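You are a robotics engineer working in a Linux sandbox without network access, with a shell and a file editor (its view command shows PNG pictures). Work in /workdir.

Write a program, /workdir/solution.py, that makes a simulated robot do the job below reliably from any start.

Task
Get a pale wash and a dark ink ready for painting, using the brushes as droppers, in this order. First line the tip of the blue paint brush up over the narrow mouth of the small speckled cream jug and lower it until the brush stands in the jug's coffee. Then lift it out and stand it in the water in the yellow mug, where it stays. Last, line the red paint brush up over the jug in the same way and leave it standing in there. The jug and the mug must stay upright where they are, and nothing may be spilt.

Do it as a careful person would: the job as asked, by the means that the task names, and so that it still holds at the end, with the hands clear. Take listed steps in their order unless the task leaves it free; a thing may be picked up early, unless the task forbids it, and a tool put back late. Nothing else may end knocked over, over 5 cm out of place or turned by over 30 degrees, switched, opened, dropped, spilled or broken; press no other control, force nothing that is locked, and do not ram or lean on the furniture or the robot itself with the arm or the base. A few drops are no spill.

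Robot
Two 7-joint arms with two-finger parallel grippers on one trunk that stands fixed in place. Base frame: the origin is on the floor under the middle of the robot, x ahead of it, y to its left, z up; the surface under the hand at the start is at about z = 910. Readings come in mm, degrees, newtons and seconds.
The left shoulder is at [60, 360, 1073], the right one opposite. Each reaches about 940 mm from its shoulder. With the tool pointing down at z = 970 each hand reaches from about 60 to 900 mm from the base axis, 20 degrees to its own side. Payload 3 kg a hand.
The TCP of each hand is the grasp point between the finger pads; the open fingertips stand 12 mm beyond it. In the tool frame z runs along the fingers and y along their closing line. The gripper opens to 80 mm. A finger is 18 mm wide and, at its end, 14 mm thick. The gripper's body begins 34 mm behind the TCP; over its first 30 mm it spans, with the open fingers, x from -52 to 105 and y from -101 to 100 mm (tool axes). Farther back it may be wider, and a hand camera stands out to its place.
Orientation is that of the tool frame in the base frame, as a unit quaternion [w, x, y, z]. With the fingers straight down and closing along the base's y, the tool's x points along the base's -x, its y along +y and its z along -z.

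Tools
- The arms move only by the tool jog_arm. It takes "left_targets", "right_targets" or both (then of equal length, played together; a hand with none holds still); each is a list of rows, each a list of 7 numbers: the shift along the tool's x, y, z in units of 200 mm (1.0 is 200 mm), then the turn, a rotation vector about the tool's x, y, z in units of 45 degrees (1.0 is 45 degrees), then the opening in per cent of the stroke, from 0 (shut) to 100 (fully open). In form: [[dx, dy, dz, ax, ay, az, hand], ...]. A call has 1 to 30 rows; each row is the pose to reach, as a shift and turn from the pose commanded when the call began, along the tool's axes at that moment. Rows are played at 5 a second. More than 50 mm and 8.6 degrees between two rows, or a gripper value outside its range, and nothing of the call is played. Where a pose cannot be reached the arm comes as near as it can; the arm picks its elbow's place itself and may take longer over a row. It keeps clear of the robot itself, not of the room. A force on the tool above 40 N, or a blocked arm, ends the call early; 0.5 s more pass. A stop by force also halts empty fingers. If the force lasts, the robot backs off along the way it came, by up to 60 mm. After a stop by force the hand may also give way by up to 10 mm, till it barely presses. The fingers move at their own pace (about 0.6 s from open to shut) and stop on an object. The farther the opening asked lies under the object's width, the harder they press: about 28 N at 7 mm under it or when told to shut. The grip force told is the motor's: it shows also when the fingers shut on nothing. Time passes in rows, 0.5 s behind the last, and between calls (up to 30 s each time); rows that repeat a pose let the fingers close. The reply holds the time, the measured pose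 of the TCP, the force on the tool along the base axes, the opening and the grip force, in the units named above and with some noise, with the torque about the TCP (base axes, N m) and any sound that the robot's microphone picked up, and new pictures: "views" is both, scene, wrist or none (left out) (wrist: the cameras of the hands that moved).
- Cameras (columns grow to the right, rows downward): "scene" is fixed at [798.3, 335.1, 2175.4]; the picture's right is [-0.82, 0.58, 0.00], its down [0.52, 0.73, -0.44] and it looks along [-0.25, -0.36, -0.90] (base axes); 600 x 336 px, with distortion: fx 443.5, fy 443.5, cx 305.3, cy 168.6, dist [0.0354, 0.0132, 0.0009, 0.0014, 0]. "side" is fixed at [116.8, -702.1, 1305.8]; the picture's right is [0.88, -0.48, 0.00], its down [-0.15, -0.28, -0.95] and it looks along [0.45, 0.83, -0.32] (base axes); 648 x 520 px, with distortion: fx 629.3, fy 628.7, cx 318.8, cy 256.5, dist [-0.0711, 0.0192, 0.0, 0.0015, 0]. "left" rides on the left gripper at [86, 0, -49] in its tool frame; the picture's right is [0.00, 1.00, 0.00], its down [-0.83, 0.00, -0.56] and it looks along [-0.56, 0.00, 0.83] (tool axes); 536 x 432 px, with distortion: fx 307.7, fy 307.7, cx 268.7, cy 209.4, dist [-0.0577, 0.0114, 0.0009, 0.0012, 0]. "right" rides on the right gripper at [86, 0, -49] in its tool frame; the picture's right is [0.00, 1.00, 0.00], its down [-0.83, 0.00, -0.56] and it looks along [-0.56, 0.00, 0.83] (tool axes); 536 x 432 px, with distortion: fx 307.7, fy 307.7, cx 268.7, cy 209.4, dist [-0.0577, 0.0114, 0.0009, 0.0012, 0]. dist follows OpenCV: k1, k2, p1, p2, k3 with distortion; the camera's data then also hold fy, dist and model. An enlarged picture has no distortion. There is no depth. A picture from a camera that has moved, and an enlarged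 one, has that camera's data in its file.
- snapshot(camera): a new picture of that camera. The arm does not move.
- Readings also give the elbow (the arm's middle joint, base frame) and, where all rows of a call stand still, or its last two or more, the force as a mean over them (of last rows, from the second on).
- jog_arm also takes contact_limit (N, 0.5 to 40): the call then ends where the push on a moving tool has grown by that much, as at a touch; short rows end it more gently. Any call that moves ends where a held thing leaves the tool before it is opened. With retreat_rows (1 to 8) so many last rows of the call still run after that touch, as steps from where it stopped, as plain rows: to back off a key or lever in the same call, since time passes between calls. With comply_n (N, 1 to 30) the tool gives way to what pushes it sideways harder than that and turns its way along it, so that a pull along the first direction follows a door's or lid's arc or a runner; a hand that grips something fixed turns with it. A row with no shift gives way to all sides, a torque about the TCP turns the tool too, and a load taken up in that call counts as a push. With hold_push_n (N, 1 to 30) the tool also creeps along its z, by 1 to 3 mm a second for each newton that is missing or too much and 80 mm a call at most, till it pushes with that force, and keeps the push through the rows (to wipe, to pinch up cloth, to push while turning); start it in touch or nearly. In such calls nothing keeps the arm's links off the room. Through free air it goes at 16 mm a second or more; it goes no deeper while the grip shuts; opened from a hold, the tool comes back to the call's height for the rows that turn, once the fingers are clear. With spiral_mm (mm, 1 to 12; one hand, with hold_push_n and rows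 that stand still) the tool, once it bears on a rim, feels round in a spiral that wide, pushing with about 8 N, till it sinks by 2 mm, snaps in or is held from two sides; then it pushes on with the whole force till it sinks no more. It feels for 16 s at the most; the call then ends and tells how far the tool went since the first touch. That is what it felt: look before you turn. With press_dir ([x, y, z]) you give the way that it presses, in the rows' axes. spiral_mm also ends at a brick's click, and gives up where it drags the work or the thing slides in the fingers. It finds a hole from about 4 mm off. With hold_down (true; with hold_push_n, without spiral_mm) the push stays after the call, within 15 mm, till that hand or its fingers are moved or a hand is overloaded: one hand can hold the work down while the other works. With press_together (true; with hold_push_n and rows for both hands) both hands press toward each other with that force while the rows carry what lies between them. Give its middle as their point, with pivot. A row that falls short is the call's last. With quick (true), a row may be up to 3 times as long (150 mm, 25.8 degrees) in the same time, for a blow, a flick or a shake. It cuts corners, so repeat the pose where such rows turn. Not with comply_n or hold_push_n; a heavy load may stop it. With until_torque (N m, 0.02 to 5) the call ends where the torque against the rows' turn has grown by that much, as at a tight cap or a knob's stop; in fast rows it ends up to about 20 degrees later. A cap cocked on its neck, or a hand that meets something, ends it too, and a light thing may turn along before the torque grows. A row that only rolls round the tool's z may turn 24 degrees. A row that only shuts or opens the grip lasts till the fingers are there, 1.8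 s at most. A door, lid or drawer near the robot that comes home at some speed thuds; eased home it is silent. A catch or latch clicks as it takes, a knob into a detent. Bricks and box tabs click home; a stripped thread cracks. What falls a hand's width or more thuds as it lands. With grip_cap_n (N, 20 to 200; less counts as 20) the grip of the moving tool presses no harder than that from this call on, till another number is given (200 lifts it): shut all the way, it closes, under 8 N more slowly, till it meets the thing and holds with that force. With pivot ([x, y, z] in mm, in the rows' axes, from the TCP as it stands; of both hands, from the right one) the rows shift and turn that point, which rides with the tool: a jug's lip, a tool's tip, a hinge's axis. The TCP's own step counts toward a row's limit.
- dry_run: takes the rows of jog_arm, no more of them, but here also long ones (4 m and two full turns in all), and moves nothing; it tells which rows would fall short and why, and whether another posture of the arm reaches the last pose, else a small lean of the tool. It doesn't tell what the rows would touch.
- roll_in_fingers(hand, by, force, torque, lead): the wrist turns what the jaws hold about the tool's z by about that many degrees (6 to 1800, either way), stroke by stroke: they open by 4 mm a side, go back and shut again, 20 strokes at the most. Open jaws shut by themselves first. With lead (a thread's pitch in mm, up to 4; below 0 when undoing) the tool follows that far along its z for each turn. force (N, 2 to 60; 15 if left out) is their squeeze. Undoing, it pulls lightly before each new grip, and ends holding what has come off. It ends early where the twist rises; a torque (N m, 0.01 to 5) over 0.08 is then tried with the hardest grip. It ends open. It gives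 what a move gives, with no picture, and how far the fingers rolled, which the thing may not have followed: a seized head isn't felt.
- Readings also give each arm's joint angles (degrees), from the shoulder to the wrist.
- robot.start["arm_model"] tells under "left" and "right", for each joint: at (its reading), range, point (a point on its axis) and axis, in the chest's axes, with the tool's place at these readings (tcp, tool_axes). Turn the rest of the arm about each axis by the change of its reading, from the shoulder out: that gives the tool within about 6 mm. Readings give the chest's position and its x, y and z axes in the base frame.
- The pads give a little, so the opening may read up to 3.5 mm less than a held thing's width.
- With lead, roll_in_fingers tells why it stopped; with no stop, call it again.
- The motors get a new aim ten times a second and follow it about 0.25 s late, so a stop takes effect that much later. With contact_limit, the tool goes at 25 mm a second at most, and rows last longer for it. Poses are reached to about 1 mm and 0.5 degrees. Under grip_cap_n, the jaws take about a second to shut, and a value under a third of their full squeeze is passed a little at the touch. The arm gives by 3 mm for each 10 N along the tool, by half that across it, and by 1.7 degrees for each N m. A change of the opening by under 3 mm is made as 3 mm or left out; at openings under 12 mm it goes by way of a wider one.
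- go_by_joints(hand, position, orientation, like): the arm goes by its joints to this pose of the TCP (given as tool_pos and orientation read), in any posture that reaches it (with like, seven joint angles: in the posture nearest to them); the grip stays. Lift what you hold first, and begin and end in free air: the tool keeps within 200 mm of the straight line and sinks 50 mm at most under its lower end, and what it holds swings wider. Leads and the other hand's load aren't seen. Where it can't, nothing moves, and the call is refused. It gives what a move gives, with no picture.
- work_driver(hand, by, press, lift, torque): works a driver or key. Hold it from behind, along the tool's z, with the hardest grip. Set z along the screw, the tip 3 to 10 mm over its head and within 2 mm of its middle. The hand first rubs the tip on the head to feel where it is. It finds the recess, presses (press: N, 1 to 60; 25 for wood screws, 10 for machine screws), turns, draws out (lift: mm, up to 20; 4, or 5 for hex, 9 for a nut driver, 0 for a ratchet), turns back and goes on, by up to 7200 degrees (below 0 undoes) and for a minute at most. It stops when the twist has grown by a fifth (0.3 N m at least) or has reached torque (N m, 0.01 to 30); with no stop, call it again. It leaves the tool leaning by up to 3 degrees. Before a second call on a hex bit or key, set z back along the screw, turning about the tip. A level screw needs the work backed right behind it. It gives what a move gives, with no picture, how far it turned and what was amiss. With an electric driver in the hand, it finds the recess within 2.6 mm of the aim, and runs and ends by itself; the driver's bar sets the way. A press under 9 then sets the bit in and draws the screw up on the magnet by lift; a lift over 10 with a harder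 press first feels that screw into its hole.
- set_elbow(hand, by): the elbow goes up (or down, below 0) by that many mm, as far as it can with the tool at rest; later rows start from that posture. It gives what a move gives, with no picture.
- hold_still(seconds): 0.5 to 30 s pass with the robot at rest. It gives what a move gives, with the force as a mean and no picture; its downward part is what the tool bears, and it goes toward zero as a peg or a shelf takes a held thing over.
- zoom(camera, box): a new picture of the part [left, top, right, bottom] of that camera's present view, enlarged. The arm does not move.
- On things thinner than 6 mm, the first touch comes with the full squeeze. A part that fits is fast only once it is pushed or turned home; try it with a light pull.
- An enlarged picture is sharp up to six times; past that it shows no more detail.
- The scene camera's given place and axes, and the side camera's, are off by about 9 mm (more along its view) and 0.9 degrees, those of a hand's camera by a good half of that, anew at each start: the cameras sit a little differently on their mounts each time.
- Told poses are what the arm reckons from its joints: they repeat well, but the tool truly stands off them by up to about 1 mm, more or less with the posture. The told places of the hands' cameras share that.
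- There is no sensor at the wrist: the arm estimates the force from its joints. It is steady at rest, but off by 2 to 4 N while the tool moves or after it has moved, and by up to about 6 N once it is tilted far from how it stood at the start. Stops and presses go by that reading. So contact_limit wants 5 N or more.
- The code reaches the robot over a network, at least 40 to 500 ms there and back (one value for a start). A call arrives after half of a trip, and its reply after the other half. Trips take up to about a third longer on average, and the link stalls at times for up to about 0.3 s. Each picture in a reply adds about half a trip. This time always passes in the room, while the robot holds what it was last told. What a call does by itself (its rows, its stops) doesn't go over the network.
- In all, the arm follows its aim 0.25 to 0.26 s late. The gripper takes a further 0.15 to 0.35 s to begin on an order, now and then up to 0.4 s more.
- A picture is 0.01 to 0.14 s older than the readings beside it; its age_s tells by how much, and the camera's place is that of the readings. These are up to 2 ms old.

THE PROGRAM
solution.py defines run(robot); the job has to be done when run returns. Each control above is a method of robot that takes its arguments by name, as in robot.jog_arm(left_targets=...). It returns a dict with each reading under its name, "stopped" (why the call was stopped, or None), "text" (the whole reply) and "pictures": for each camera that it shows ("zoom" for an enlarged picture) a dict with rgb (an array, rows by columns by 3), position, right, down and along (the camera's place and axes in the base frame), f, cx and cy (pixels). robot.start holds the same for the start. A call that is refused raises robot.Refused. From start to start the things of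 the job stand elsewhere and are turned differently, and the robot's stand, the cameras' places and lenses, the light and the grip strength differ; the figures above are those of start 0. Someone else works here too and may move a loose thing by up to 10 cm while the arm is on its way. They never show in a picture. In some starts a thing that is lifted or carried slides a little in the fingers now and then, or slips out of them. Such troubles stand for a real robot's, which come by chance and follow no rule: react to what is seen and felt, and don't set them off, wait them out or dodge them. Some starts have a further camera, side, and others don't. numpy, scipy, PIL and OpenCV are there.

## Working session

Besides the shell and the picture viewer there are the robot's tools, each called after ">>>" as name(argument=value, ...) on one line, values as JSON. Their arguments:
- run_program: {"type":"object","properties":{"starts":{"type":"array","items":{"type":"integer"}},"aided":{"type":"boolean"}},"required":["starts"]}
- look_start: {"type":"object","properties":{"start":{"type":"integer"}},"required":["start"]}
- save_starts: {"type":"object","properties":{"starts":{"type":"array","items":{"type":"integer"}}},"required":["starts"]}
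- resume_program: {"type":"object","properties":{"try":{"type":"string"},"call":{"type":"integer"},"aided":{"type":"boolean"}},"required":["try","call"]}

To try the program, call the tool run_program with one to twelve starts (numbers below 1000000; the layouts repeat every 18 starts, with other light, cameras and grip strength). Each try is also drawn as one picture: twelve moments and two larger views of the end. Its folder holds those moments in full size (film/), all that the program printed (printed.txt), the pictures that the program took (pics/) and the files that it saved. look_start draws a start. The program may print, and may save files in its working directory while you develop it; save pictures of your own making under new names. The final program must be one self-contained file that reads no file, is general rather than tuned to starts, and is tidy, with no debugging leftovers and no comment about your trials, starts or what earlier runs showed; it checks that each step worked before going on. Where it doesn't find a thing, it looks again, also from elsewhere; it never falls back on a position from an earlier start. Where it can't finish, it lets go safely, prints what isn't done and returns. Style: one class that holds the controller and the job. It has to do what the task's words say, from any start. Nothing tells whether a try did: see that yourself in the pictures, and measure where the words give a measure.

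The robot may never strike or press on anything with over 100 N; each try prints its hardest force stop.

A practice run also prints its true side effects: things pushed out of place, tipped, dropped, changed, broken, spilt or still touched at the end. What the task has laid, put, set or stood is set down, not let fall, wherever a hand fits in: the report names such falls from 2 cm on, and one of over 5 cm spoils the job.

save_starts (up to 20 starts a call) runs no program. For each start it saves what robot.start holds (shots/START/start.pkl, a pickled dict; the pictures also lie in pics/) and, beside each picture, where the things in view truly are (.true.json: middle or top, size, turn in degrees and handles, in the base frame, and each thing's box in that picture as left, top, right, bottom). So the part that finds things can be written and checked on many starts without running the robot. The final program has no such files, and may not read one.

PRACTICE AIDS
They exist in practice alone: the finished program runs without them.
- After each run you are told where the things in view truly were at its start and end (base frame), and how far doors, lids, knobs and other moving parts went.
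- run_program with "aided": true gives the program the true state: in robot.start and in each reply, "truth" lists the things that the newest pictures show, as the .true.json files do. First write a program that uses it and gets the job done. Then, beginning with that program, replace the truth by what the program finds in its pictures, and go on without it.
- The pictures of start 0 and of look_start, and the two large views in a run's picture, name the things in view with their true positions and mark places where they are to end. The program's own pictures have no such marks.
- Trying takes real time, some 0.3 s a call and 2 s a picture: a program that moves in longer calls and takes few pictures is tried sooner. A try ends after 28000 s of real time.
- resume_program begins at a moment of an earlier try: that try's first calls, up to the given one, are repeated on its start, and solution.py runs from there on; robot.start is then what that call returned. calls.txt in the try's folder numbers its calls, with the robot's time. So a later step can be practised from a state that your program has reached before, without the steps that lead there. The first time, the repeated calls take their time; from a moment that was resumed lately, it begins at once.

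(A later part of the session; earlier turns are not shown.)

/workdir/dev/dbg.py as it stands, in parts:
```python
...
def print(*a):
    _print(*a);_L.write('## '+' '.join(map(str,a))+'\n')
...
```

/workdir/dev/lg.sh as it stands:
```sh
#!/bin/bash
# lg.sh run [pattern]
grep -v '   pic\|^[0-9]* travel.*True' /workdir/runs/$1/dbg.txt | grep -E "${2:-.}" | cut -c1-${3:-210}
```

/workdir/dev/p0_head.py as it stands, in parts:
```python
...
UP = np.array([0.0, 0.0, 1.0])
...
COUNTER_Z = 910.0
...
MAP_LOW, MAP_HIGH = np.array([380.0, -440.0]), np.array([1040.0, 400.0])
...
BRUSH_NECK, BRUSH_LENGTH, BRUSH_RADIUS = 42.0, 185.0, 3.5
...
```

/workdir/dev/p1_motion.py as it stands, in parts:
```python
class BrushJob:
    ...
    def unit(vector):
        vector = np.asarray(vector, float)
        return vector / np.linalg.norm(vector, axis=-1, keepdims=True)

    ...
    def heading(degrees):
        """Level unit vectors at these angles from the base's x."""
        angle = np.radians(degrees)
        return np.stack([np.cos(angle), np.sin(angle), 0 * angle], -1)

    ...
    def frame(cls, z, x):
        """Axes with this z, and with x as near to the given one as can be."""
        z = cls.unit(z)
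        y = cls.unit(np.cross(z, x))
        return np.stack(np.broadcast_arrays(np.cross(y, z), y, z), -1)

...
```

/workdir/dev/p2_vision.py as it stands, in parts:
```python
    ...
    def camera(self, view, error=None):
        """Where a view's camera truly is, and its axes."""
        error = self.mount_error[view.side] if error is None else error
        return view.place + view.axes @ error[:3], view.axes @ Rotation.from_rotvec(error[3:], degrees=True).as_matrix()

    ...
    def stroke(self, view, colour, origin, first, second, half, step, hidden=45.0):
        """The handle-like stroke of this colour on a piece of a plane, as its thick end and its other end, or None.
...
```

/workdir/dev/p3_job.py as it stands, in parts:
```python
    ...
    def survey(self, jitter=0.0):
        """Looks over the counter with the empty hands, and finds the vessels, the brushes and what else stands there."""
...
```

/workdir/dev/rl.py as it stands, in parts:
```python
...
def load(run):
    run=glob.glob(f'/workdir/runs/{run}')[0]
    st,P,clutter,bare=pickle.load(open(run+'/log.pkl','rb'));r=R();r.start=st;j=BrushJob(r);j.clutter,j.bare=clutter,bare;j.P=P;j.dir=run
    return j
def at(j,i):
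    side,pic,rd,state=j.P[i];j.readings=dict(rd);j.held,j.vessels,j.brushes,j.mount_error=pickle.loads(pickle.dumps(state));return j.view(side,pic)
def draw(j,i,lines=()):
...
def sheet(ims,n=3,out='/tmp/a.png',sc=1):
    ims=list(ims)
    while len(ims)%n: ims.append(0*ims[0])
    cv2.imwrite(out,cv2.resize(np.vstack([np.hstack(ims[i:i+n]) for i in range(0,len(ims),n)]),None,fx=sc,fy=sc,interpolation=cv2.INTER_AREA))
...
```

```bash
cd /workdir/dev; cat > /tmp/x.py <<'E'
import sys;sys.path.insert(0,'/workdir/dev')
from rl import *
j=load('015_start43')
sheet([draw(j,i) for i in range(12,20)],n=4,sc=0.8)
origin, half = np.append((MAP_LOW + MAP_HIGH) / 2, COUNTER_Z + BRUSH_RADIUS), (MAP_HIGH - MAP_LOW) / 2
for i in range(12,36):
    v=at(j,i);e=j.stroke(v,'blue',origin,*np.eye(3)[:2],half,1.5)
    print(i,v.place,None if e is None else (e[:,:2].ravel(),np.linalg.norm(e[1]-e[0])))
E
python /tmp/x.py
```

```text
12 [ 561.3  379.3 1360.9] (array([602.8,  -5.8, 600.7, 117.2]), np.float64(122.99999999999997))
13 [ 559.4 -378.7 1359.9] (array([602.6,  -1.3, 600.7, 103.7]), np.float64(104.99999999999996))
14 [ 765.6  238.7 1339.4] (array([603.5,  -5.8, 602.7, 105.2]), np.float64(110.99999999999997))
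15 [ 527.5   33.  1397.9] (array([603.3,  -2.8, 601.7, 115.7]), np.float64(118.50000000000001))
16 [ 411.1  186.3 1313.4] (array([603.7,  -5.8, 601. , 126.2]), np.float64(132.00000000000009))
17 [ 789.4 -174.3 1365. ] (array([603.1,  -1.3, 601.7, 126.2]), np.float64(127.5))
18 [ 580.5   15.3 1370.6] (array([602.8,  -4.3, 600.5, 132.2]), np.float64(136.50000000000009))
19 [ 405.2 -214.5 1332.5] (array([602.1,  25.8, 599.7, 127.7]), np.float64(102.0))
20 [ 561.6  379.3 1360.7] (array([602.4,  -5.8, 600.3, 117.2]), np.float64(122.99999999999999))
21 [ 559.3 -378.6 1360.2] (array([602.1,   0.3, 600. , 111.2]), np.float64(110.99999999999996))
22 [ 742.   190.1 1337.9] (array([603.1,  -5.8, 601.8, 120.2]), np.float64(126.0))
23 [ 553.3   49.5 1375.9] (array([603.8,  -4.3, 601.5, 123.2]), np.float64(127.50000000000001))
24 [ 452.1  215.6 1314.3] (array([602.7,  -5.8, 599.9, 124.7]), np.float64(130.5))
25 [ 756.7 -168.5 1320. ] (array([602.3,  -1.3, 600.8, 126.2]), np.float64(127.50000000000004))
26 [ 591.8  -10.7 1406.4] (array([602. ,  -2.8, 599.6, 132.2]), np.float64(135.0))
27 [ 451.  -186.8 1282.3] (array([602.3,  25.7, 599.6, 132.1]), np.float64(106.50000000000001))
28 [ 561.5  379.4 1360.1] (array([602. ,  -5.8, 600.1, 117.2]), np.float64(123.0))
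29 [ 559.7 -379.3 1360.2] (array([602.2,  -1.3, 600.2, 111.2]), np.float64(112.50000000000004))
30 [ 786.9  174.8 1372.2] (array([603.6,  -4.3, 602.6, 123.2]), np.float64(127.49999999999997))
31 [ 558.9   24.  1364.1] (array([603.3,  -2.8, 601.4, 120.2]), np.float64(123.00000000000001))
32 [ 417.3  173.3 1345.1] (array([602.5,  -4.3, 599.4, 132.2]), np.float64(136.49999999999994))
33 [ 806.7 -158.8 1363.8] (array([602.6,  -1.3, 601.1, 120.2]), np.float64(121.50000000000001))
34 [ 581.4   -5.1 1409.2] (array([602.5,  -4.3, 600. , 127.7]), np.float64(132.00000000000009))
35 [ 379.6 -219.2 1304.1] (array([601.5,  27.3, 599.3, 129.2]), np.float64(102.0))
```

View /tmp/a.png

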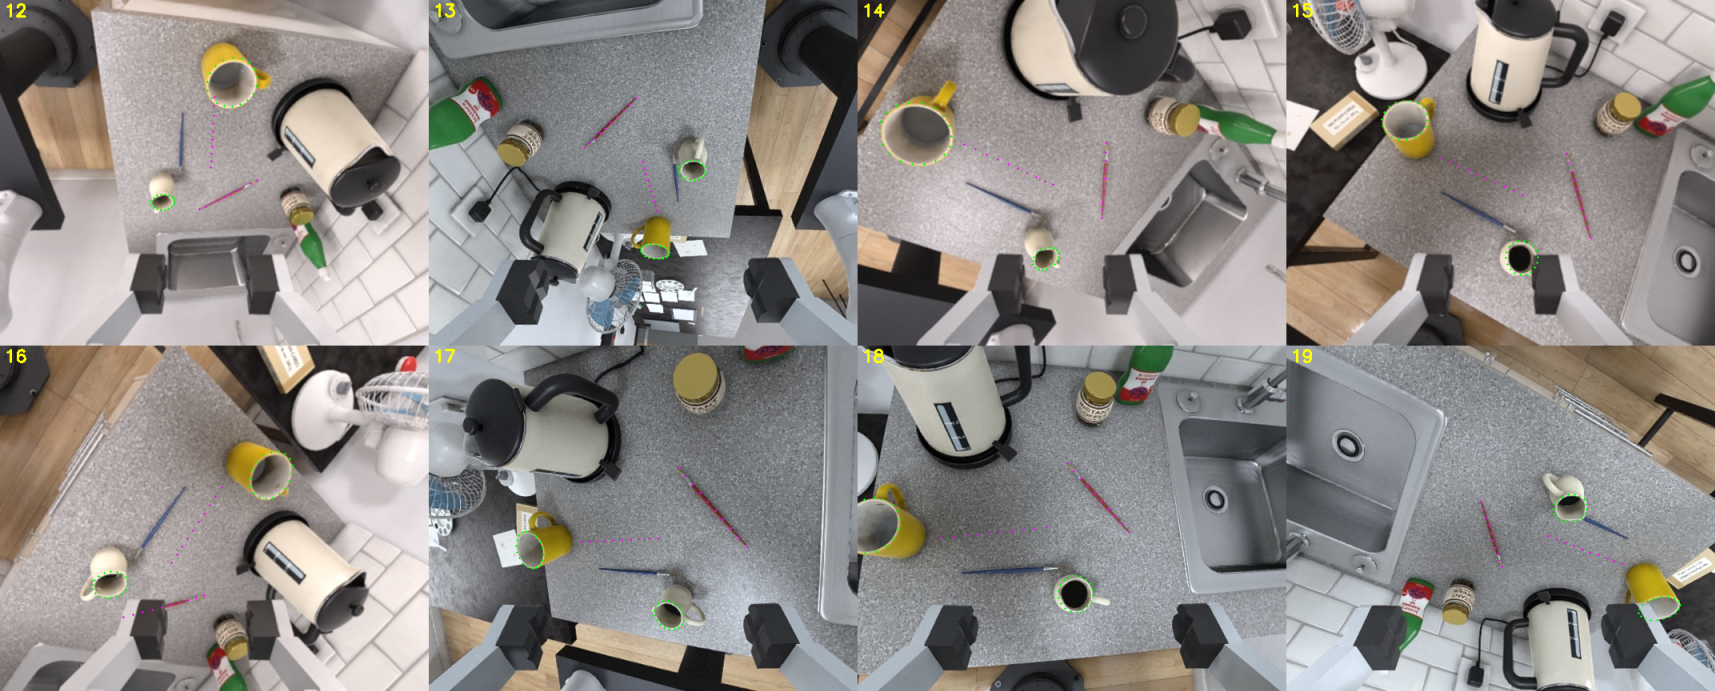

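```bash
cd /workdir/dev; cat t_sv.py; python - <<'E'
import sys;sys.path.insert(0,'/workdir/dev')
from rl import *
j=load('015_start43')
print(j.P[15][2].get('truth'))
E
```

```text
# replay all logged surveys' brush finding
from rl import *
import os
for d in sorted(glob.glob('/workdir/runs/'+sys.argv[2]))[int(sys.argv[1])::2]:
    j=load(os.path.basename(d));pics=[];L=open(d+'/dbg.txt').read().splitlines();out=[]
    for l in L:
        if l.startswith('   pic'): pics.append(int(l.split()[1]))
        elif ' survey(' in l:
            vs=[at(j,i) for i in pics]
            if pics[-1]+1<len(j.P): at(j,pics[-1]+1)
            for c in('blue','red'):
                m=re.search(c+r':\{tip=\[([^\]]*)\] vessel=(\w+)',l);b=j.find_lying(vs,c)
                if (b is not None)!=(m is not None and m[2]=='None'): print(os.path.basename(d),pics[0],len(pics),c,m and m.groups(),b)
            pics=[]
        elif 'travel' not in l and 'REFUSED' not in l and 'find_standing' not in l and 'not to be' not in l and 'slide' not in l: pics=[]
[{'name': 'paint brush', 'centre': [601.0, 46.0, 913.0], 'size': [185.0, 7.0, 7.0], 'yaw': 91.0, 'tilt': 1, 'foot_top_z': [908.0, 919.0]}, {'name': 'small coffee jug', 'centre': [555.0, -63.0, 950.0], 'size': [92.0, 60.0, 80.0], 'yaw': -106.0, 'tilt': 0, 'foot_top_z': [910.0, 990.0], 'handles': [[543.0, -104.0, 961.0]]}, {'name': 'mug', 'centre': [682.0, 241.0, 957.0], 'size': [116.0, 78.0, 95.0], 'yaw': 0.0, 'tilt': 0, 'foot_top_z': [910.0, 1005.0], 'handles': [[736.0, 241.0, 965.0]]}, {'name': 'paint brush', 'centre': [738.0, -114.0, 913.0], 'size': [185.0, 7.0, 7.0], 'yaw': -141.0, 'tilt': 1, 'foot_top_z': [908.0, 919.0]}, {'name': 'kettle lid', 'centre': [886.0, 144.0, 1125.0], 'handles': [[879.0, 159.0, 1148.0]], 'moves': 'turns', 'axis': [0.94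, 0.34, 0.0], 'pivot': [905.0, 89.0, 1125.0], 'now': -0.0, 'shut_open': [0.0, 82.0]}, {'name': 'tap spout', 'centre': [920.0, -536.0, 1182.0], 'handles': [[808.0, -536.0, 1146.0]], 'moves': 'turns', 'axis': [0.0, 0.0, 1.0], 'pivot': [998.0, -536.0, 1002.0], 'now': 0.0, 'shut_open': [0.0, 60.0]}]
```

```bash
cd /workdir/dev; cat ../runs/015_start47/printed.txt; ./lg.sh 015_start47 | sed -n 1,200p | grep -n -B14 -A6 'not where' | cut -c1-260
```

```text
The blue brush stands in the jug.
The blue brush or a vessel is not where it was.
The blue brush stands in the mug.
The red brush stands in the jug.
26-71 line_up(jug [-0.5  0.9  0. ] 2) -> True 
27-74 slide(right [1]) -> True at [ 666.9  -83.4 1045.2] err [0.  0.3 0.5] F [2.2, -3.2, 2.8] 
28-77 slide(right [1]) -> True at [ 654.5  -60.3 1037.2] err [-0.8  0.1 -0. ] F [0.8, -1.6, 2.0] 
29-79 grip(right 34.00) -> 34.30 
30-82 slide(right [2]) -> True at [ 680.7 -108.2 1121.8] err [ 0.6  0.2 -0.2] F [0.6, -2.9, 1.6] 
31-82 find_standing([2] blue jug) -> {tip=[673.1 -90.3 915. ] vessel=jug axis=[-22.3  41.1  88.4]} 
32-82 lower(jug {facing=[-0.5  0.9  0. ] side=right total=1.95 q=[  0.  34.  10.  73.  59. 102.  67.]}) -> True 
33-82 stand(jug) -> True 
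34-## The blue brush stands in the jug.
35-plan gap 18.0 {side=left total=2.29 skew=0 slant=0.00 hold=(1, 40, 140) q=[ 6. 24. 10. 94. 67. 78. 40.]}
36-92 grip(left 34.00) -> 33.90 
37-101 watch(right jug [..]) -> True [ 740.5 -190.2 1149.1]
38-101 vessels_in_place([2] jug) -> True jug:{centre=[661. -71. 910.] mapped=True} mug:{centre=[691. 174. 910.] mapped=True}
39-101 find_standing([2] blue jug) -> None 
40:## The blue brush or a vessel is not where it was.
41-102 slide(left [1]) -> True at [ 657.7   27.6 1112.2] err [ 0.1 -0.  -0.2] F [0.0, 0.8, -0.2] 
42-102 take(blue mug) -> False 
43-132 find_standing([8] blue jug) -> {tip=[672.1 -90.  915. ] vessel=jug axis=[-22.7  41.5  88.1]} 
44-132 survey() -> None jug:{centre=[662. -71. 910.] mapped=True} mug:{centre=[692. 175. 910.] mapped=True} red:{tip=[ 523.8 -227.5  913.5] vessel=None axis=[ 88.6 -46.3   0. ]} blue:{tip=[672.1 -90.  915. ] vesse
45-plan gap 18.0 {side=left total=3.07 skew=0 slant=0.00 hold=(1, 20, 140) q=[  18.    6.   28.  127. -122.   54.  -16.]}
46-138 grip(left 34.00) -> 33.90 
```

```bash
cd /workdir/dev; cat > t_st.py <<'E'
# stroke statistics on logged surveys
from rl import *
import os
origin, half = np.append((MAP_LOW + MAP_HIGH) / 2, COUNTER_Z + BRUSH_RADIUS), (MAP_HIGH - MAP_LOW) / 2
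out=[]
for d in sorted(glob.glob('/workdir/runs/01[1345]*'))[int(sys.argv[1])::2]:
    j=load(os.path.basename(d));pics=[];L=open(d+'/dbg.txt').read().splitlines()
    for l in L:
        if l.startswith('   pic'): pics.append(int(l.split()[1]))
        elif ' survey(' in l:
            vs=[at(j,i) for i in pics]
            if pics[-1]+1<len(j.P): at(j,pics[-1]+1)
            T={}
            for i in pics:
                for t in j.P[i][2].get('truth') or []:
                    if t['name']=='paint brush': T[tuple(np.round(np.array(t['centre'])/8))]=t
            for c in('blue','red'):
                out.append((os.path.basename(d),pics,c,list(T.values()),[(v.place,j.stroke(v,c,origin,*np.eye(3)[:2],half,1.5)) for v in vs]))
            pics=[]
        elif 'travel' not in l and 'REFUSED' not in l and 'find_standing' not in l and 'not to be' not in l and 'slide' not in l: pics=[]
pickle.dump(out,open(f'/tmp/st{sys.argv[1]}.pkl','wb'))
E
time (OMP_NUM_THREADS=1 python t_st.py 0 & OMP_NUM_THREADS=1 python t_st.py 1; wait)
```

```text
real	1m5.772s
user	1m59.790s
sys	0m1.768s
```

```bash
cd /workdir/dev; grep -n 'pic' ../runs/015_start47/dbg.txt | sed -n 14,22p; sed -n 45,75p ../runs/015_start47/dbg.txt | cut -c1-150
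```

```text
46:   pic 13 left
51:   pic 14 left
59:   pic 15 right
60:   pic 16 left
72:   pic 17 left
73:   pic 18 right
81:   pic 19 left
82:   pic 20 right
84:   pic 21 left
67 slide(right [1]) -> True at [ 667.4  -82.7 1120.7] err [-0.3  0.6  0.3] F [1.0, -2.4, 1.4] 
   pic 13 left
68 vessels_in_place([1] jug) -> True jug:{centre=[660.5 -72.  910. ] mapped=True} mug:{centre=[691. 174. 910.] mapped=True}
68 find_held({side=left}) -> True {side=right tip=[-110.2   -0.    52.3] axis=[ 94.2   0.  -33.5]} tip [660.6 -71.9 999.5] mid [ 660.8  -71.7 1092. ] 
68 line_up(jug [-0.5  0.9  0. ] 1) -> True 
70 slide(right [1]) -> True at [ 666.   -82.5 1096.4] err [ 0.7 -0.3  0. ] F [2.0, -1.2, 2.3] 
   pic 14 left
71 vessels_in_place([1] jug) -> True jug:{centre=[660.5 -72.  910. ] mapped=True} mug:{centre=[691. 174. 910.] mapped=True}
71 find_held({side=left}) -> True {side=right tip=[-109.6    0.    52.4] axis=[ 94.3   0.  -33.3]} tip [659.4 -71.9 975.8] mid [ 659.6  -71.5 1068.3] 
71 line_up(jug [-0.5  0.9  0. ] 2) -> True 
74 slide(right [1]) -> True at [ 666.9  -83.4 1045.2] err [0.  0.3 0.5] F [2.2, -3.2, 2.8] 
77 slide(right [1]) -> True at [ 654.5  -60.3 1037.2] err [-0.8  0.1 -0. ] F [0.8, -1.6, 2.0] 
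79 grip(right 34.00) -> 34.30 
82 slide(right [2]) -> True at [ 680.7 -108.2 1121.8] err [ 0.6  0.2 -0.2] F [0.6, -2.9, 1.6] 
   pic 15 right
   pic 16 left
82 find_standing([2] blue jug) -> {tip=[673.1 -90.3 915. ] vessel=jug axis=[-22.3  41.1  88.4]} 
82 lower(jug {facing=[-0.5  0.9  0. ] side=right total=1.95 q=[  0.  34.  10.  73.  59. 102.  67.]}) -> True 
82 stand(jug) -> True 
## The blue brush stands in the jug.
84 travel(left [  5.6   1.4  -2.9  79.2  10.6 101.4 -61. ]) -> True 
89 travel(right [-16.5  18.   -0.7  74.1  53.7 121.6  19. ]) -> True 
plan gap 18.0 {side=left total=2.29 skew=0 slant=0.00 hold=(1, 40, 140) q=[ 6. 24. 10. 94. 67. 78. 40.]}
92 grip(left 34.00) -> 33.90 
95 travel(left [ 5.9 24.2  9.8 93.8 67.4 78.  40.2]) -> True 
101 travel(right [   3.9   30.7    1.2   67.4   32.9   88.4 -149. ]) -> True 
101 watch(right jug [..]) -> True [ 740.5 -190.2 1149.1]
   pic 17 left
   pic 18 right
101 vessels_in_place([2] jug) -> True jug:{centre=[661. -71. 910.] mapped=True} mug:{centre=[691. 174. 910.] mapped=True}
101 find_standing([2] blue jug) -> None 
```

```bash
cd /workdir/dev; cat > /tmp/x.py <<'E'
import sys;sys.path.insert(0,'/workdir/dev')
from rl import *
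j=load('015_start47')
sheet([draw(j,i) for i in (15,16,17,18)],n=4,sc=0.9)
for i in (15,16,17,18):
    v=at(j,i);centre=j.vessels['jug'].centre;middle=centre+120*UP;place,_=j.camera(v);axes=j.frame(middle-place,UP)
    e=j.stroke(v,'blue',middle,axes[:,0],axes[:,1],(110,120),1.0)
    print(i,place,e, None if e is None else j.unit(np.cross(e[0]-place,e[1]-place))*100)
O=pickle.load(open('/tmp/st0.pkl','rb'))+pickle.load(open('/tmp/st1.pkl','rb'))
from collections import defaultdict
S=defaultdict(list)
for run,pics,c,T,st in O:
    lying=[t for t in T if t['centre'][2]<920]
    good=[];bad=[]
    for place,e in st:
        if e is None: continue
        ok=False
        for t in lying:
            a=j.heading(t['yaw']);ce=np.array(t['centre']);d=e-ce
            if np.abs(np.cross(d,a)[:,2]).max()<7 and np.abs(d@a).max()<100: good.append(((d@a)+92.5));ok=True
        if not ok: bad.append(round(np.linalg.norm(e[1]-e[0])))
    if len(good)>=2:
        g=np.array(good);L=np.abs(g[:,1]-g[:,0])
        S[c].append((run,len(g),np.sort(L)[-2],np.median(L),np.median(g[:,0]),(g[:,0]>g[:,1]).sum(),bad))
for c in S:
    print(c,len(S[c]))
    for r in sorted(S[c],key=lambda r:r[2])[:12]: print('  ',r[:2],*np.round(r[2:5]),r[5:])
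    print('  neck',np.percentile([r[4] for r in S[c]],[0,5,50,95,100]),'flips',sum(r[5] for r in S[c]),'of',sum(r[1] for r in S[c]))
E
python /tmp/x.py
```

```text
15 [ 679.2 -112.2 1223.5] [[ 664.5  -77.  1028.6]
 [ 621.9    6.3 1050. ]] [89.2 45.2  1.5]
16 [ 782.   128.4 1154.3] [[ 658.9  -49.3  994.9]
 [ 593.7  -50.  1059.8]] [-47.3  74.7 -46.7]
17 [ 624.2   48.5 1197.7] None None
18 [ 822.5 -248.  1166.1] [[ 676.6  -85.2  993.7]
 [ 656.3  -48.5 1065.4]] [78.7 61.1 -8.9]
blue 62
   ('015_start43', 8) 129.0 125.0 44.0 (np.int64(0), [])
   ('015_start43', 8) 129.0 121.0 43.0 (np.int64(0), [])
   ('015_start43', 8) 132.0 121.0 43.0 (np.int64(0), [])
   ('013_start23', 8) 133.0 121.0 44.0 (np.int64(0), [])
   ('015_start49', 8) 133.0 128.0 45.0 (np.int64(0), [])
   ('014_start40', 8) 133.0 130.0 42.0 (np.int64(0), [])
   ('015_start43', 8) 133.0 123.0 43.0 (np.int64(0), [])
   ('011_start10', 8) 133.0 128.0 43.0 (np.int64(0), [])
   ('015_start50', 7) 135.0 132.0 42.0 (np.int64(0), [])
   ('015_start40', 8) 135.0 131.0 41.0 (np.int64(0), [])
   ('015_start45', 8) 135.0 133.0 45.0 (np.int64(0), [])
   ('013_start25', 8) 135.0 130.0 42.0 (np.int64(0), [])
  neck [38.8 40.5 42.3 44.5 45.4] flips 4 of 494
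red 94
   ('014_start36', 7) 130.0 127.0 40.0 (np.int64(0), [63])
   ('013_start21', 8) 130.0 130.0 43.0 (np.int64(0), [])
   ('013_start21', 8) 132.0 128.0 44.0 (np.int64(0), [])
   ('014_start40', 3) 133.0 133.0 43.0 (np.int64(0), [])
   ('011_start17', 8) 135.0 130.0 44.0 (np.int64(1), [])
   ('013_start28', 3) 135.0 135.0 41.0 (np.int64(0), [55])
   ('014_start35', 8) 135.0 132.0 44.0 (np.int64(1), [])
   ('015_start45', 8) 135.0 133.0 42.0 (np.int64(0), [])
   ('014_start40', 4) 135.0 135.0 43.0 (np.int64(0), [])
   ('011_start16', 8) 136.0 117.0 46.0 (np.int64(1), [])
   ('014_start36', 8) 136.0 125.0 42.0 (np.int64(1), [])
   ('014_start40', 3) 136.0 136.0 42.0 (np.int64(0), [])
  neck [38.1 39.8 42.8 45.  46. ] flips 17 of 652
```

View /tmp/a.png

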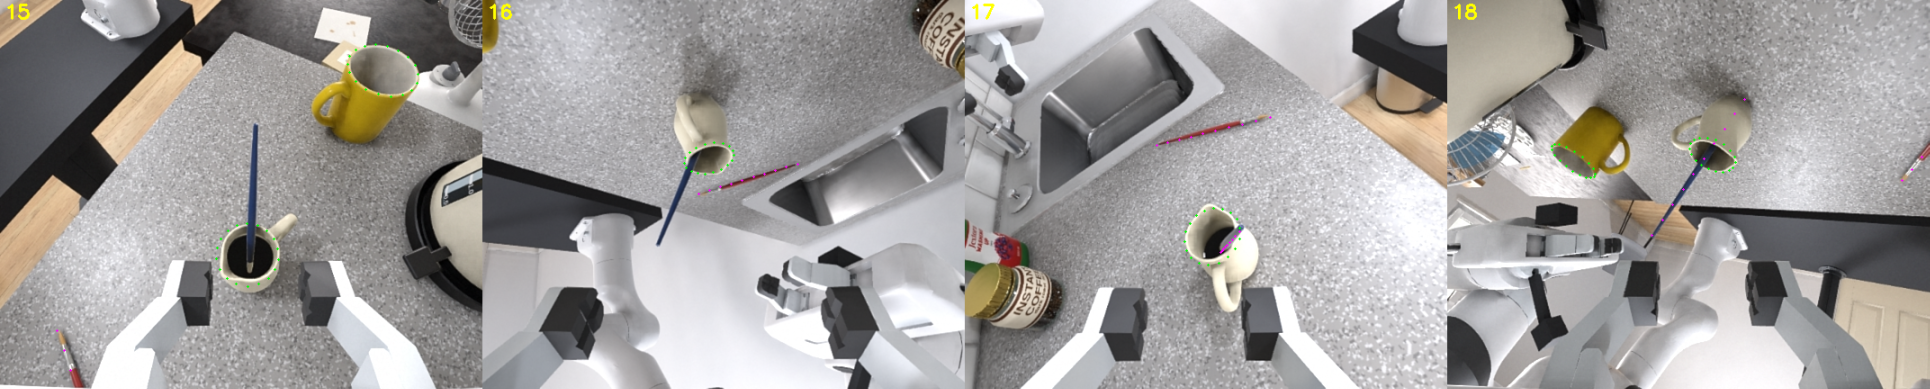

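```bash
cd /workdir/dev; cat ../runs/015_start49/printed.txt; ./lg.sh 015_start49 . 250 | grep -v 'vessels_in_place.*True\|still_lies.*True' | sed -n 1,140p
```

```text
The blue brush or a vessel is not where it was.
The blue brush stands in the jug.
Laying the blue brush down to take it anew.
The blue brush has slipped out of the fingers.
The blue brush stands in the mug.
The red brush has slipped out of the fingers.
The red brush stands in the jug.
34 survey() -> None jug:{centre=[697.  79. 910.] mapped=True} mug:{centre=[641. 179. 910.] mapped=True} red:{tip=[ 835.8 -110.6  913.5] vessel=None axis=[-12.9 -99.2   0. ]} blue:{tip=[699.5 -79.  913.5] vessel=None axis=[-83.6 -54.9   0. ]} left:[-4
plan gap 18.0 {side=right total=2.32 skew=0 slant=0.00 hold=(1, 20, 110) q=[ 18.   0.   3. 128.   7.  33. -17.]}
42 grip(right 34.00) -> 33.80 
51 slide(right [1] 25) -> True at [ 607.1 -139.9  939.6] err [0.5 0.5 0.4] F [1.4, 0.2, 1.8] 
51 still_lies([2] blue) -> False 
## The blue brush or a vessel is not where it was.
54 slide(right [2]) -> True at [ 608.1 -139.8 1050.9] err [-0.5  0.4  0.1] F [0.8, -1.4, 0.2] 
54 take(blue jug) -> False 
85 survey() -> None jug:{centre=[697.  79. 910.] mapped=True} mug:{centre=[641. 179. 910.] mapped=True} red:{tip=[ 835.5 -110.7  913.5] vessel=None axis=[-13.1 -99.1   0. ]} blue:{tip=[ 798.9 -129.2  913.5] vessel=None axis=[-95.  -31.2   0. ]} left:
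plan gap 18.0 {side=right total=2.24 skew=0 slant=0.00 hold=(1, 10, 120) q=[  7.  14.  11. 106.  -3.  50.   1.]}
92 grip(right 34.00) -> 33.80 
101 slide(right [1] 25) -> True at [ 684.7 -165.9  939.2] err [ 0.2 -0.7 -0.2] F [0.1, 1.1, 0.4] 
104 slide(right [1] 10) -> True at [ 685.2 -166.7  924.6] err [-0.3  0.1  0.4] F [0.5, 0.5, 0.7] 
106 slide(right [1]) -> True at [ 685.2 -166.7  924.7] err [-0.3  0.1  0.3] F [0.6, 0.5, 0.7] 
108 grip(right 0) -> 4.40 
111 slide(right [2]) -> True at [ 685.1 -166.6 1049.6] err [-0.2 -0.   0.4] F [1.8, -0.1, 1.8] 
112 take(blue jug) -> True 
124 watch(left jug [..]) -> True [ 563.1  122.9 1150.7]
125 slide(right [1]) -> True at [ 693.9   68.5 1157.2] err [ 0.1 -0.6  0.8] F [-0.3, -4.4, 4.3] 
126 find_held({side=left}) -> True {side=right tip=[-114.1   -0.    31.8] axis=[ 98.6   0.  -16.6]} tip [ 697.1   79.2 1039.2] mid [ 697.1   80.1 1131.7] T[698.0, 80.0, 1132.0]
126 line_up(jug [0.3 1.  0. ] 0) -> True 
129 slide(right [1]) -> True at [ 692.6   67.2 1116.9] err [ 0.2 -0.1 -0.1] F [-0.6, -3.8, 6.5] 
131 find_held({side=left}) -> True {side=right tip=[-114.3    0.    30.8] axis=[ 98.7  -0.  -15.8]} tip [695.3  79.  999.1] mid [ 695.7   79.1 1091.6] T[696.0, 79.0, 1092.0]
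131 line_up(jug [0.3 1.  0. ] 1) -> True 
133 slide(right [1]) -> True at [ 692.6   67.3 1092.9] err [-0.3 -0.2 -0.1] F [-0.7, -4.7, 6.0] 
135 find_held({side=left}) -> True {side=right tip=[-114.3   -0.    31.6] axis=[ 98.6  -0.  -16.5]} tip [695.5  79.7 975.1] mid [ 695.8   79.2 1067.6] T[697.0, 79.0, 1068.0]
135 line_up(jug [0.3 1.  0. ] 2) -> True 
138 slide(right [1]) -> True at [ 692.1   66.8 1043.1] err [ 0.2  0.4 -0.2] F [-0.9, -4.0, 6.0] 
141 slide(right [1]) -> True at [ 699.3   92.6 1034. ] err [-0.3 -0.6  0.3] F [-0.2, -4.2, 5.2] 
143 grip(right 34.00) -> 34.30 
146 slide(right [2]) -> True at [ 683.3   33.6 1109.6] err [ 0.1  0.2 -1. ] F [-0.4, -2.8, 4.8] 
146 find_standing([2] blue jug) -> {tip=[690.4  56.8 915. ] vessel=jug axis=[ 7.  51.4 85.5]} 
146 lower(jug {facing=[0.3 1.  0. ] side=right total=2.81 q=[-19.  34.  59.  96.  80.  28.  62.]}) -> True 
146 stand(jug) -> True 
## The blue brush stands in the jug.
plan none
plan gap 18.0 {side=right total=2.21 skew=0 slant=0.00 hold=(-1, 30, 140) q=[ 20.  31.  18.  73.  12.  56. -52.]}
164 grip(right 34.00) -> 34.30 
168 watch(left jug [..]) -> True [ 540.   208.8 1184.2]
168 find_standing([2] blue jug) -> {tip=[695.   56.8 915. ] vessel=jug axis=[ 5.1 51.5 85.6]} 
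172 slide(right [1] 25) -> True at [ 694.1   96.2 1092.3] err [-0.3  0.4  0.4] F [0.0, -0.9, 2.8] 
172 find_standing([2] blue jug) -> {tip=[691.   57.6 915. ] vessel=jug axis=[ 8.5 50.9 85.6]} 
177 slide(right [1] 25) -> True at [ 702.4  127.5 1035.9] err [ 0.2 -0.3  0. ] F [0.5, -1.9, 3.7] 
178 slide(right [1]) -> True at [ 702.2  127.5 1036.1] err [ 0.4 -0.3 -0.2] F [-0.1, -2.2, 3.8] 
180 grip(right 0) -> 4.40 
185 slide(right [2]) -> True at [ 696.    75.8 1177.8] err [-0.4 -0.3  0.2] F [-1.3, -2.5, 3.8] 
186 take(blue mug) -> True 
## Laying the blue brush down to take it anew.
plan none
plan gap 18.0 {side=right total=-3.03 q=[ 5. 20. 19. 97. 25. 69. 73.]}
230 slide(right [1]) -> True at [619.7 -48.9 940.4] err [ 0.  -0.2  0.1] F [1.8, -0.9, 3.6] 
233 slide(right [1]) -> True at [619.7 -49.1 926.1] err [ 0.  -0.   0.4] F [0.0, -0.7, 3.5] 
235 grip(right 34.00) -> 34.30 
237 slide(right [1]) -> True at [ 619.9  -48.7 1051.5] err [-0.1 -0.4 -0. ] F [0.6, 0.2, 2.4] 
237 lay_down(mug) -> None 
237 stand(mug) -> False 
265 survey() -> None jug:{centre=[697.  80. 910.] mapped=True} mug:{centre=[642. 179. 910.] mapped=True} red:{tip=[ 834.9 -111.2  913.5] vessel=None axis=[-13.3 -99.1   0. ]} blue:{tip=[550.   69.1 913.5] vessel=None axis=[ 50.2 -86.5   0. ]} left:[-
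plan gap 18.0 {side=right total=3.64 skew=0 slant=0.00 hold=(-1, 40, 130) q=[ 7. 22. 15. 97. 36. 73. 67.]}
272 grip(right 34.00) -> 34.30 
283 slide(right [1] 25) -> True at [614.6 -43.  941.4] err [ 0.7 -0.3 -0.8] F [-0.5, 0.0, 2.8] 
286 slide(right [1] 10) -> True at [614.9 -43.3 926.1] err [ 0.4 -0.   0.5] F [0.4, -0.3, 4.1] 
287 slide(right [1]) -> True at [615.6 -43.9 926.9] err [-0.3  0.6 -0.3] F [-0.9, -1.0, 4.1] 
289 grip(right 0) -> 3.90 
STOP jog_arm stopped in row 8 (right hand): the held thing left the tool; the commanded pose is now the measured one
292 slide(right [2]) -> False at [ 614.9  -42.4 1003.1] err [ 0.4 -0.9 48.5] F [0.5, -0.5, 2.9] stopped in row 8 (right hand): the held thing left the tool; the commanded pose is now the measured one
294 slide(right [1]) -> True at [ 615.3  -43.5 1051.6] err [-0.   0.2 -0. ] F [0.7, -2.4, 3.0] 
## The blue brush has slipped out of the fingers.
297 grip(right 34.00) -> 34.10 
297 take(blue mug) -> False 
328 survey() -> None jug:{centre=[697.  79. 910.] mapped=True} mug:{centre=[643. 179. 910.] mapped=True} red:{tip=[ 834.5 -111.6  913.5] vessel=None axis=[-13.3 -99.1   0. ]} blue:{tip=[557.3  59.  913.5] vessel=None axis=[ 48.7 -87.4   0. ]} left:[-
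plan gap 18.0 {side=right total=3.35 skew=0 slant=0.00 hold=(1, 10, 140) q=[ 23.  17.   3.  99.  10.  65. -98.]}
336 grip(right 34.00) -> 34.10 
344 slide(right [1] 25) -> True at [625.9 -63.4 939. ] err [-0.5  0.1 -0. ] F [0.8, -0.8, 0.4] 
348 slide(right [1] 10) -> True at [625.5 -63.3 925.6] err [-0.1 -0.  -0.6] F [0.6, 0.6, 2.7] 
349 slide(right [1]) -> True at [625.4 -63.8 924.7] err [-0.   0.5  0.3] F [1.1, 0.3, 1.4] 
351 grip(right 0) -> 3.60 
354 slide(right [2]) -> True at [ 624.8  -62.9 1051.2] err [ 0.6 -0.4 -1.2] F [1.1, -0.7, 1.7] 
356 take(blue mug) -> True 
366 watch(left mug [..]) -> True [ 543.3  290.3 1141.8]
367 slide(right [1]) -> True at [ 639.8  169.2 1177.9] err [ 0.2 -1.3  0.1] F [-0.8, -4.2, 6.0] 
369 find_held({side=left}) -> True {side=right tip=[-142.9    0.    36.5] axis=[ 98.6  -0.  -16.9]} tip [ 642.9  179.7 1031.1] mid [ 642.9  180.2 1123.6] T[643.0, 180.0, 1127.0]
370 slide(right [1]) -> True at [ 639.2  166.3 1184.8] err [-0.3  0.8  0.2] F [-1.0, -5.1, 3.8] 
372 find_held({side=left}) -> True {side=right tip=[-142.1    0.    36.9] axis=[ 98.5  -0.  -17.2]} tip [ 642.   177.8 1038.2] mid [ 642.1  178.  1130.7] T[643.0, 178.0, 1133.0]
372 line_up(mug [0.3 1.  0. ] 0) -> True 
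374 slide(right [1]) -> True at [ 637.9  166.3 1160.7] err [ 0.5  0.1 -0.3] F [-0.2, -3.4, 5.8] 
376 find_held({side=left}) -> True {side=right tip=[-143.     0.    36.5] axis=[ 98.6  -0.  -16.5]} tip [ 641.3  178.1 1013.8] mid [ 641.3  178.  1106.3] T[642.0, 178.0, 1109.0]
376 line_up(mug [0.3 1.  0. ] 1) -> True 
378 slide(right [1]) -> True at [ 637.9  166.4 1136.7] err [-0.1 -0.3  0.3] F [0.4, -4.2, 7.4] 
380 find_held({side=left}) -> True {side=right tip=[-143.1    0.    36.2] axis=[ 98.6  -0.  -16.4]} tip [641.1 178.1 989.7] mid [ 641.1  178.1 1082.2] T[642.0, 178.0, 1085.0]
380 line_up(mug [0.3 1.  0. ] 2) -> True 
383 slide(right [1]) -> True at [ 637.4  166.2 1073.4] err [ 0.5  0.1 -0.3] F [-0.7, -4.8, 6.8] 
388 slide(right [1]) -> True at [ 648.9  209.  1061.2] err [ 0.3 -0.3  0.4] F [-0.9, -2.6, 4.3] 
390 grip(right 34.00) -> 33.50 
393 slide(right [2]) -> True at [ 633.8  152.2 1141. ] err [ 0.4  0.4 -0.3] F [0.2, -4.6, 4.1] 
393 find_standing([2] blue mug) -> {tip=[629.8 145.9 916. ] vessel=mug axis=[19.  57.3 79.7]} 
393 lower(mug {facing=[0.3 1.  0. ] side=right total=3.15 q=[-4. 33. 57. 92. 87. 19. 60.]}) -> True 
393 stand(mug) -> True 
## The blue brush stands in the mug.
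plan gap 18.0 {side=right total=1.91 skew=0 slant=0.00 hold=(1, 20, 120) q=[  1.  42.   7.  63.  15.  72. -81.]}
404 grip(right 34.00) -> 33.50 
414 slide(right [1] 25) -> True at [ 818.5 -230.1  939.3] err [ 0.1 -0.5  0.7] F [0.7, 0.1, 2.8] 
417 slide(right [1] 10) -> True at [ 818.3 -230.4  926.4] err [ 0.3 -0.2 -0.4] F [2.3, -0.8, 1.3] 
418 slide(right [1]) -> True at [ 818.  -230.5  925.4] err [ 0.6 -0.1  0.6] F [0.7, -1.3, 1.3] 
420 grip(right 0) -> 4.40 
STOP jog_arm stopped in row 8 (right hand): the held thing left the tool; the commanded pose is now the measured one
422 slide(right [2]) -> False at [ 818.7 -231.2 1003. ] err [-0.1  0.6 48. ] F [-0.3, -2.2, 2.3] stopped in row 8 (right hand): the held thing left the tool; the commanded pose is now the measured one
424 slide(right [1]) -> True at [ 818.8 -230.9 1051.2] err [-0.2  0.3 -0.2] F [2.3, -0.3, 2.6] 
## The red brush has slipped out of the fingers.
428 grip(right 34.00) -> 34.10 
428 take(red jug) -> False 
460 find_standing([8] blue jug) -> None 
460 find_standing([8] blue mug) -> {tip=[628.1 143.5 916. ] vessel=mug axis=[19.1 58.1 79.1]} 
460 survey() -> None jug:{centre=[696.  79. 910.] mapped=True} mug:{centre=[641. 179. 910.] mapped=True} red:{tip=[ 842.2 -123.1  913.5] vessel=None axis=[-15.9 -98.7   0. ]} blue:{tip=[628.1 143.5 916. ] vessel=mug axis=[19.1 58.1 79.1]} left:[-4.9 
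plan gap 18.0 {side=right total=2.36 skew=0 slant=0.00 hold=(1, 10, 120) q=[  4.  45.   5.  56.   6.  77. -75.]}
467 grip(right 34.00) -> 34.10 
476 slide(right [1] 25) -> True at [ 822.9 -241.9  938.6] err [0.2 0.4 0.4] F [0.2, -0.6, 0.9] 
479 slide(right [1] 10) -> True at [ 822.9 -242.1  925.2] err [ 0.2  0.6 -0.2] F [1.5, -0.7, 2.1] 
480 slide(right [1]) -> True at [ 823.1 -241.3  925.1] err [ 0.  -0.2 -0.1] F [1.7, -0.5, 0.8] 
482 grip(right 0) -> 4.40 
485 slide(right [2]) -> True at [ 823.1 -241.6 1049.7] err [0.  0.1 0.3] F [0.9, -0.4, 1.5] 
487 take(red jug) -> True 
REFUSED go_by_joints it found no way there; nothing moved
REFUSED go_by_joints it found no way there; nothing moved
498 watch(left jug [..]) -> True [ 576.6  113.4 1168.6]
499 slide(right [1]) -> True at [ 695.9   67.3 1157.3] err [0.1 0.2 0.7] F [-0.6, -2.8, 5.6] 
501 find_held({side=left}) -> True {side=right tip=[-118.4    0.    36. ] axis=[ 97.9   0.  -20.3]} tip [ 696.2   82.7 1034.5] mid [ 696.    79.7 1127. ] T[697.0, 79.0, 1128.0]
501 line_up(jug [0. 1. 0.] 0) -> True 
504 slide(right [1]) -> True at [ 695.8   67.5 1122.7] err [-0.3  0.2 -0.5] F [-1.9, -4.6, 5.8] 
506 find_held({side=left}) -> True {side=right tip=[-119.1   -0.    36.1] axis=[ 97.9   0.  -20.3]} tip [695.6  79.4 998.7] mid [ 695.8   78.8 1091.2] T[696.0, 79.0, 1093.0]
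506 line_up(jug [0. 1. 0.] 1) -> True 
508 slide(right [1]) -> True at [ 695.    68.  1099.2] err [ 0.5 -0.1 -0.2] F [0.0, -4.0, 5.0] 
509 find_held({side=left}) -> True {side=right tip=[-119.4   -0.    36.2] axis=[ 97.9   0.  -20.4]} tip [694.9  78.9 974.7] mid [ 694.9   79.1 1067.2] T[696.0, 79.0, 1069.0]
509 line_up(jug [0. 1. 0.] 2) -> True 
512 slide(right [1]) -> True at [ 695.4   67.7 1049.2] err [-0.4  0.2  0. ] F [-0.6, -3.8, 4.7] 
516 slide(right [1]) -> True at [ 694.9   94.5 1040.6] err [ 0.1  0.5 -0.4] F [-0.6, -4.5, 4.7] 
518 grip(right 34.00) -> 34.60 
521 slide(right [2]) -> True at [ 695.1   35.7 1117. ] err [-0.1  0.1 -0.1] F [-0.9, -3.9, 3.2] 
521 find_standing([2] red jug) -> {tip=[698.   55.9 915. ] vessel=jug axis=[-1.6 52.5 85.1]} 
521 lower(jug {facing=[0. 1. 0.] side=right total=2.35 q=[ 5. 29. 22. 88. 82. 59. 67.]}) -> True 
521 stand(jug) -> True 
```

View /workdir/runs/015_start49/film.png

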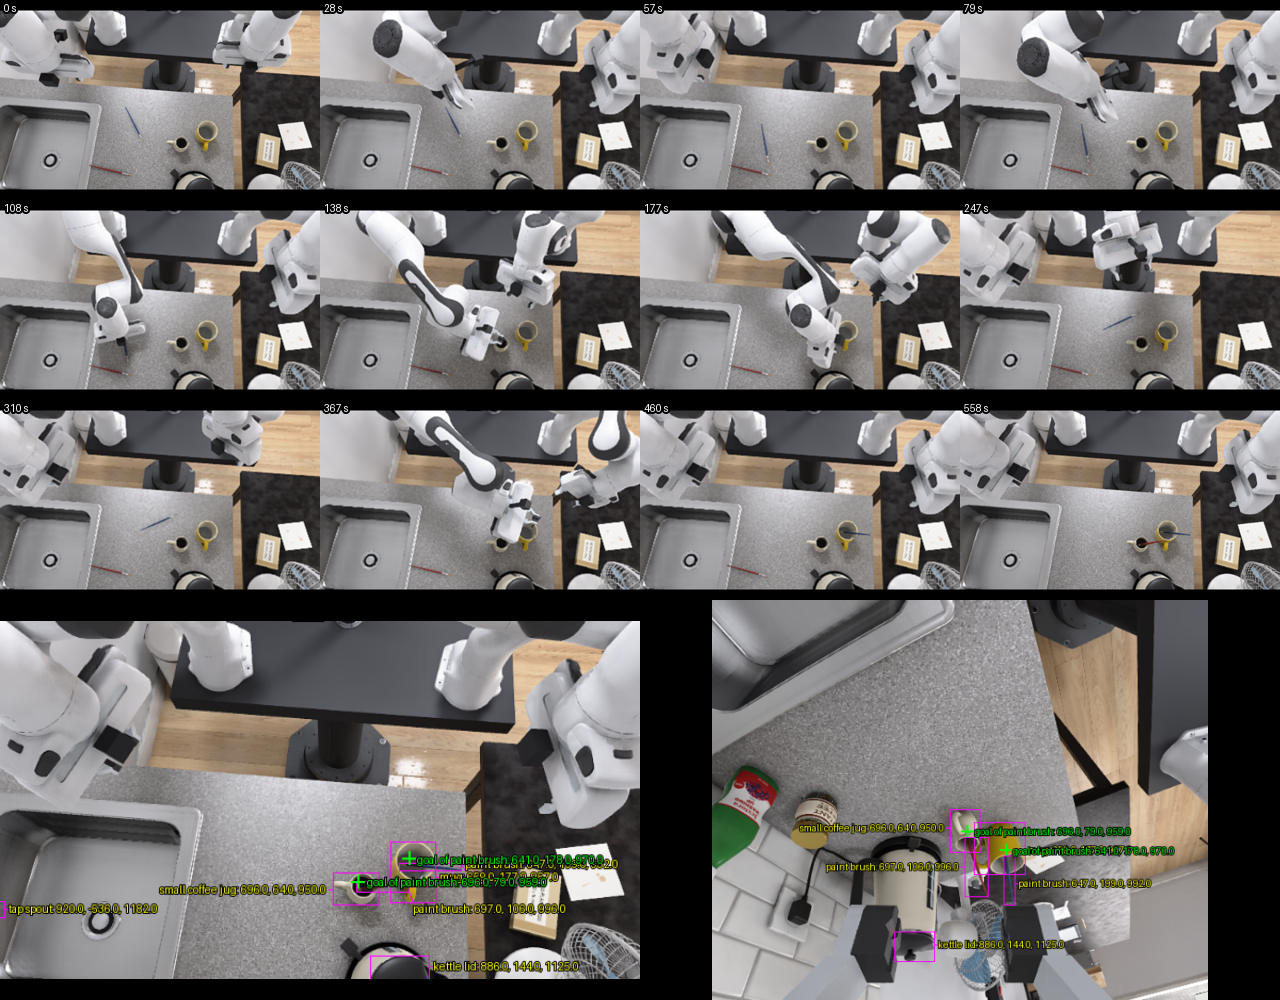

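```bash
cd /workdir/runs; for d in 01[01345]_*; do echo "$d: $(grep -v 'stands in the' $d/printed.txt | tr '\n' '|')"; done | grep -v ': $'; grep -c 'plan none' 01[1345]_*/dbg.txt | grep -v ':0'
```

```text
010_start1: The blue brush or a vessel is not where it was.|Laying the red brush down to take it anew.|
010_start10: The fingers missed the blue brush.|No hand can get at the blue brush.|No hand can get at the blue brush.|No hand can get at the blue brush.|No hand can get at the blue brush.|The blue brush is not to be seen.|No hand can get at the blue brush.|No hand can get at the blue brush.|No hand can get at the blue brush.|No hand can get at the blue brush.|No hand can get at the blue brush.|No hand can get at the blue brush.|Not done: standing the blue brush in the jug.|Not done: standing the blue brush in the mug.|Not done: standing the red brush in the jug.|
010_start11: The red brush or a vessel is not where it was.|
010_start12: The blue brush or a vessel is not where it was.|No hand can get at the red brush.|Laying the red brush down to take it anew.|
010_start5: Laying the blue brush down to take it anew.|
010_start7: The blue brush or a vessel is not where it was.|
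011_start10: The blue brush or a vessel is not where it was.|The fingers missed the blue brush.|
011_start14: The blue brush could not be lined up with the jug.|The blue brush or a vessel is not where it was.|
011_start16: The blue brush or a vessel is not where it was.|
013_start18: The blue brush or a vessel is not where it was.|The red brush or a vessel is not where it was.|The red brush or a vessel is not where it was.|The red brush or a vessel is not where it was.|
013_start19: Laying the red brush down to take it anew.|
013_start20: Laying the blue brush down to take it anew.|
013_start21: The blue brush or a vessel is not where it was.|
013_start22: The blue brush could not be lined up with the mug.|The blue brush could not be lined up with the mug.|The blue brush could not be lined up with the mug.|The blue brush could not be lined up with the mug.|The blue brush could not be lined up with the mug.|The blue brush could not be lined up with the mug.|The blue brush could not be lined up with the mug.|The blue brush could not be lined up with the mug.|The blue brush could not be lined up with the mug.|The blue brush could not be lined up with the mug.|The blue brush could not be lined up with the mug.|The blue brush could not be lined up with the mug.|Not done: standing the blue brush in the mug.|Not done: standing the red brush in the jug.|
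013_start23: Laying the blue brush down to take it anew.|
013_start27: Laying the blue brush down to take it anew.|
013_start28: The blue brush or a vessel is not where it was.|The blue brush could not be lined up with the jug.|
014_start22: The red brush or a vessel is not where it was.|
014_start36: The blue brush or a vessel is not where it was.|
014_start37: The blue brush or a vessel is not where it was.|Laying the red brush down to take it anew.|
014_start38: Laying the blue brush down to take it anew.|
014_start40: The red brush is not to be seen.|The blue brush could not be lined up with the mug.|The blue brush could not be lined up with the mug.|The red brush or a vessel is not where it was.|
015_start41: Laying the blue brush down to take it anew.|
015_start43: The blue brush or a vessel is not where it was.|The blue brush is not to be seen.|The blue brush is not to be seen.|
015_start45: The blue brush or a vessel is not where it was.|Laying the blue brush down to take it anew.|
015_start47: The blue brush or a vessel is not where it was.|
015_start49: The blue brush or a vessel is not where it was.|Laying the blue brush down to take it anew.|The blue brush has slipped out of the fingers.|The red brush has slipped out of the fingers.|
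011_start10/dbg.txt:1
013_start19/dbg.txt:2
013_start20/dbg.txt:2
013_start23/dbg.txt:2
013_start27/dbg.txt:2
013_start28/dbg.txt:1
014_start37/dbg.txt:2
014_start38/dbg.txt:2
015_start41/dbg.txt:1
015_start45/dbg.txt:2
015_start49/dbg.txt:2
```

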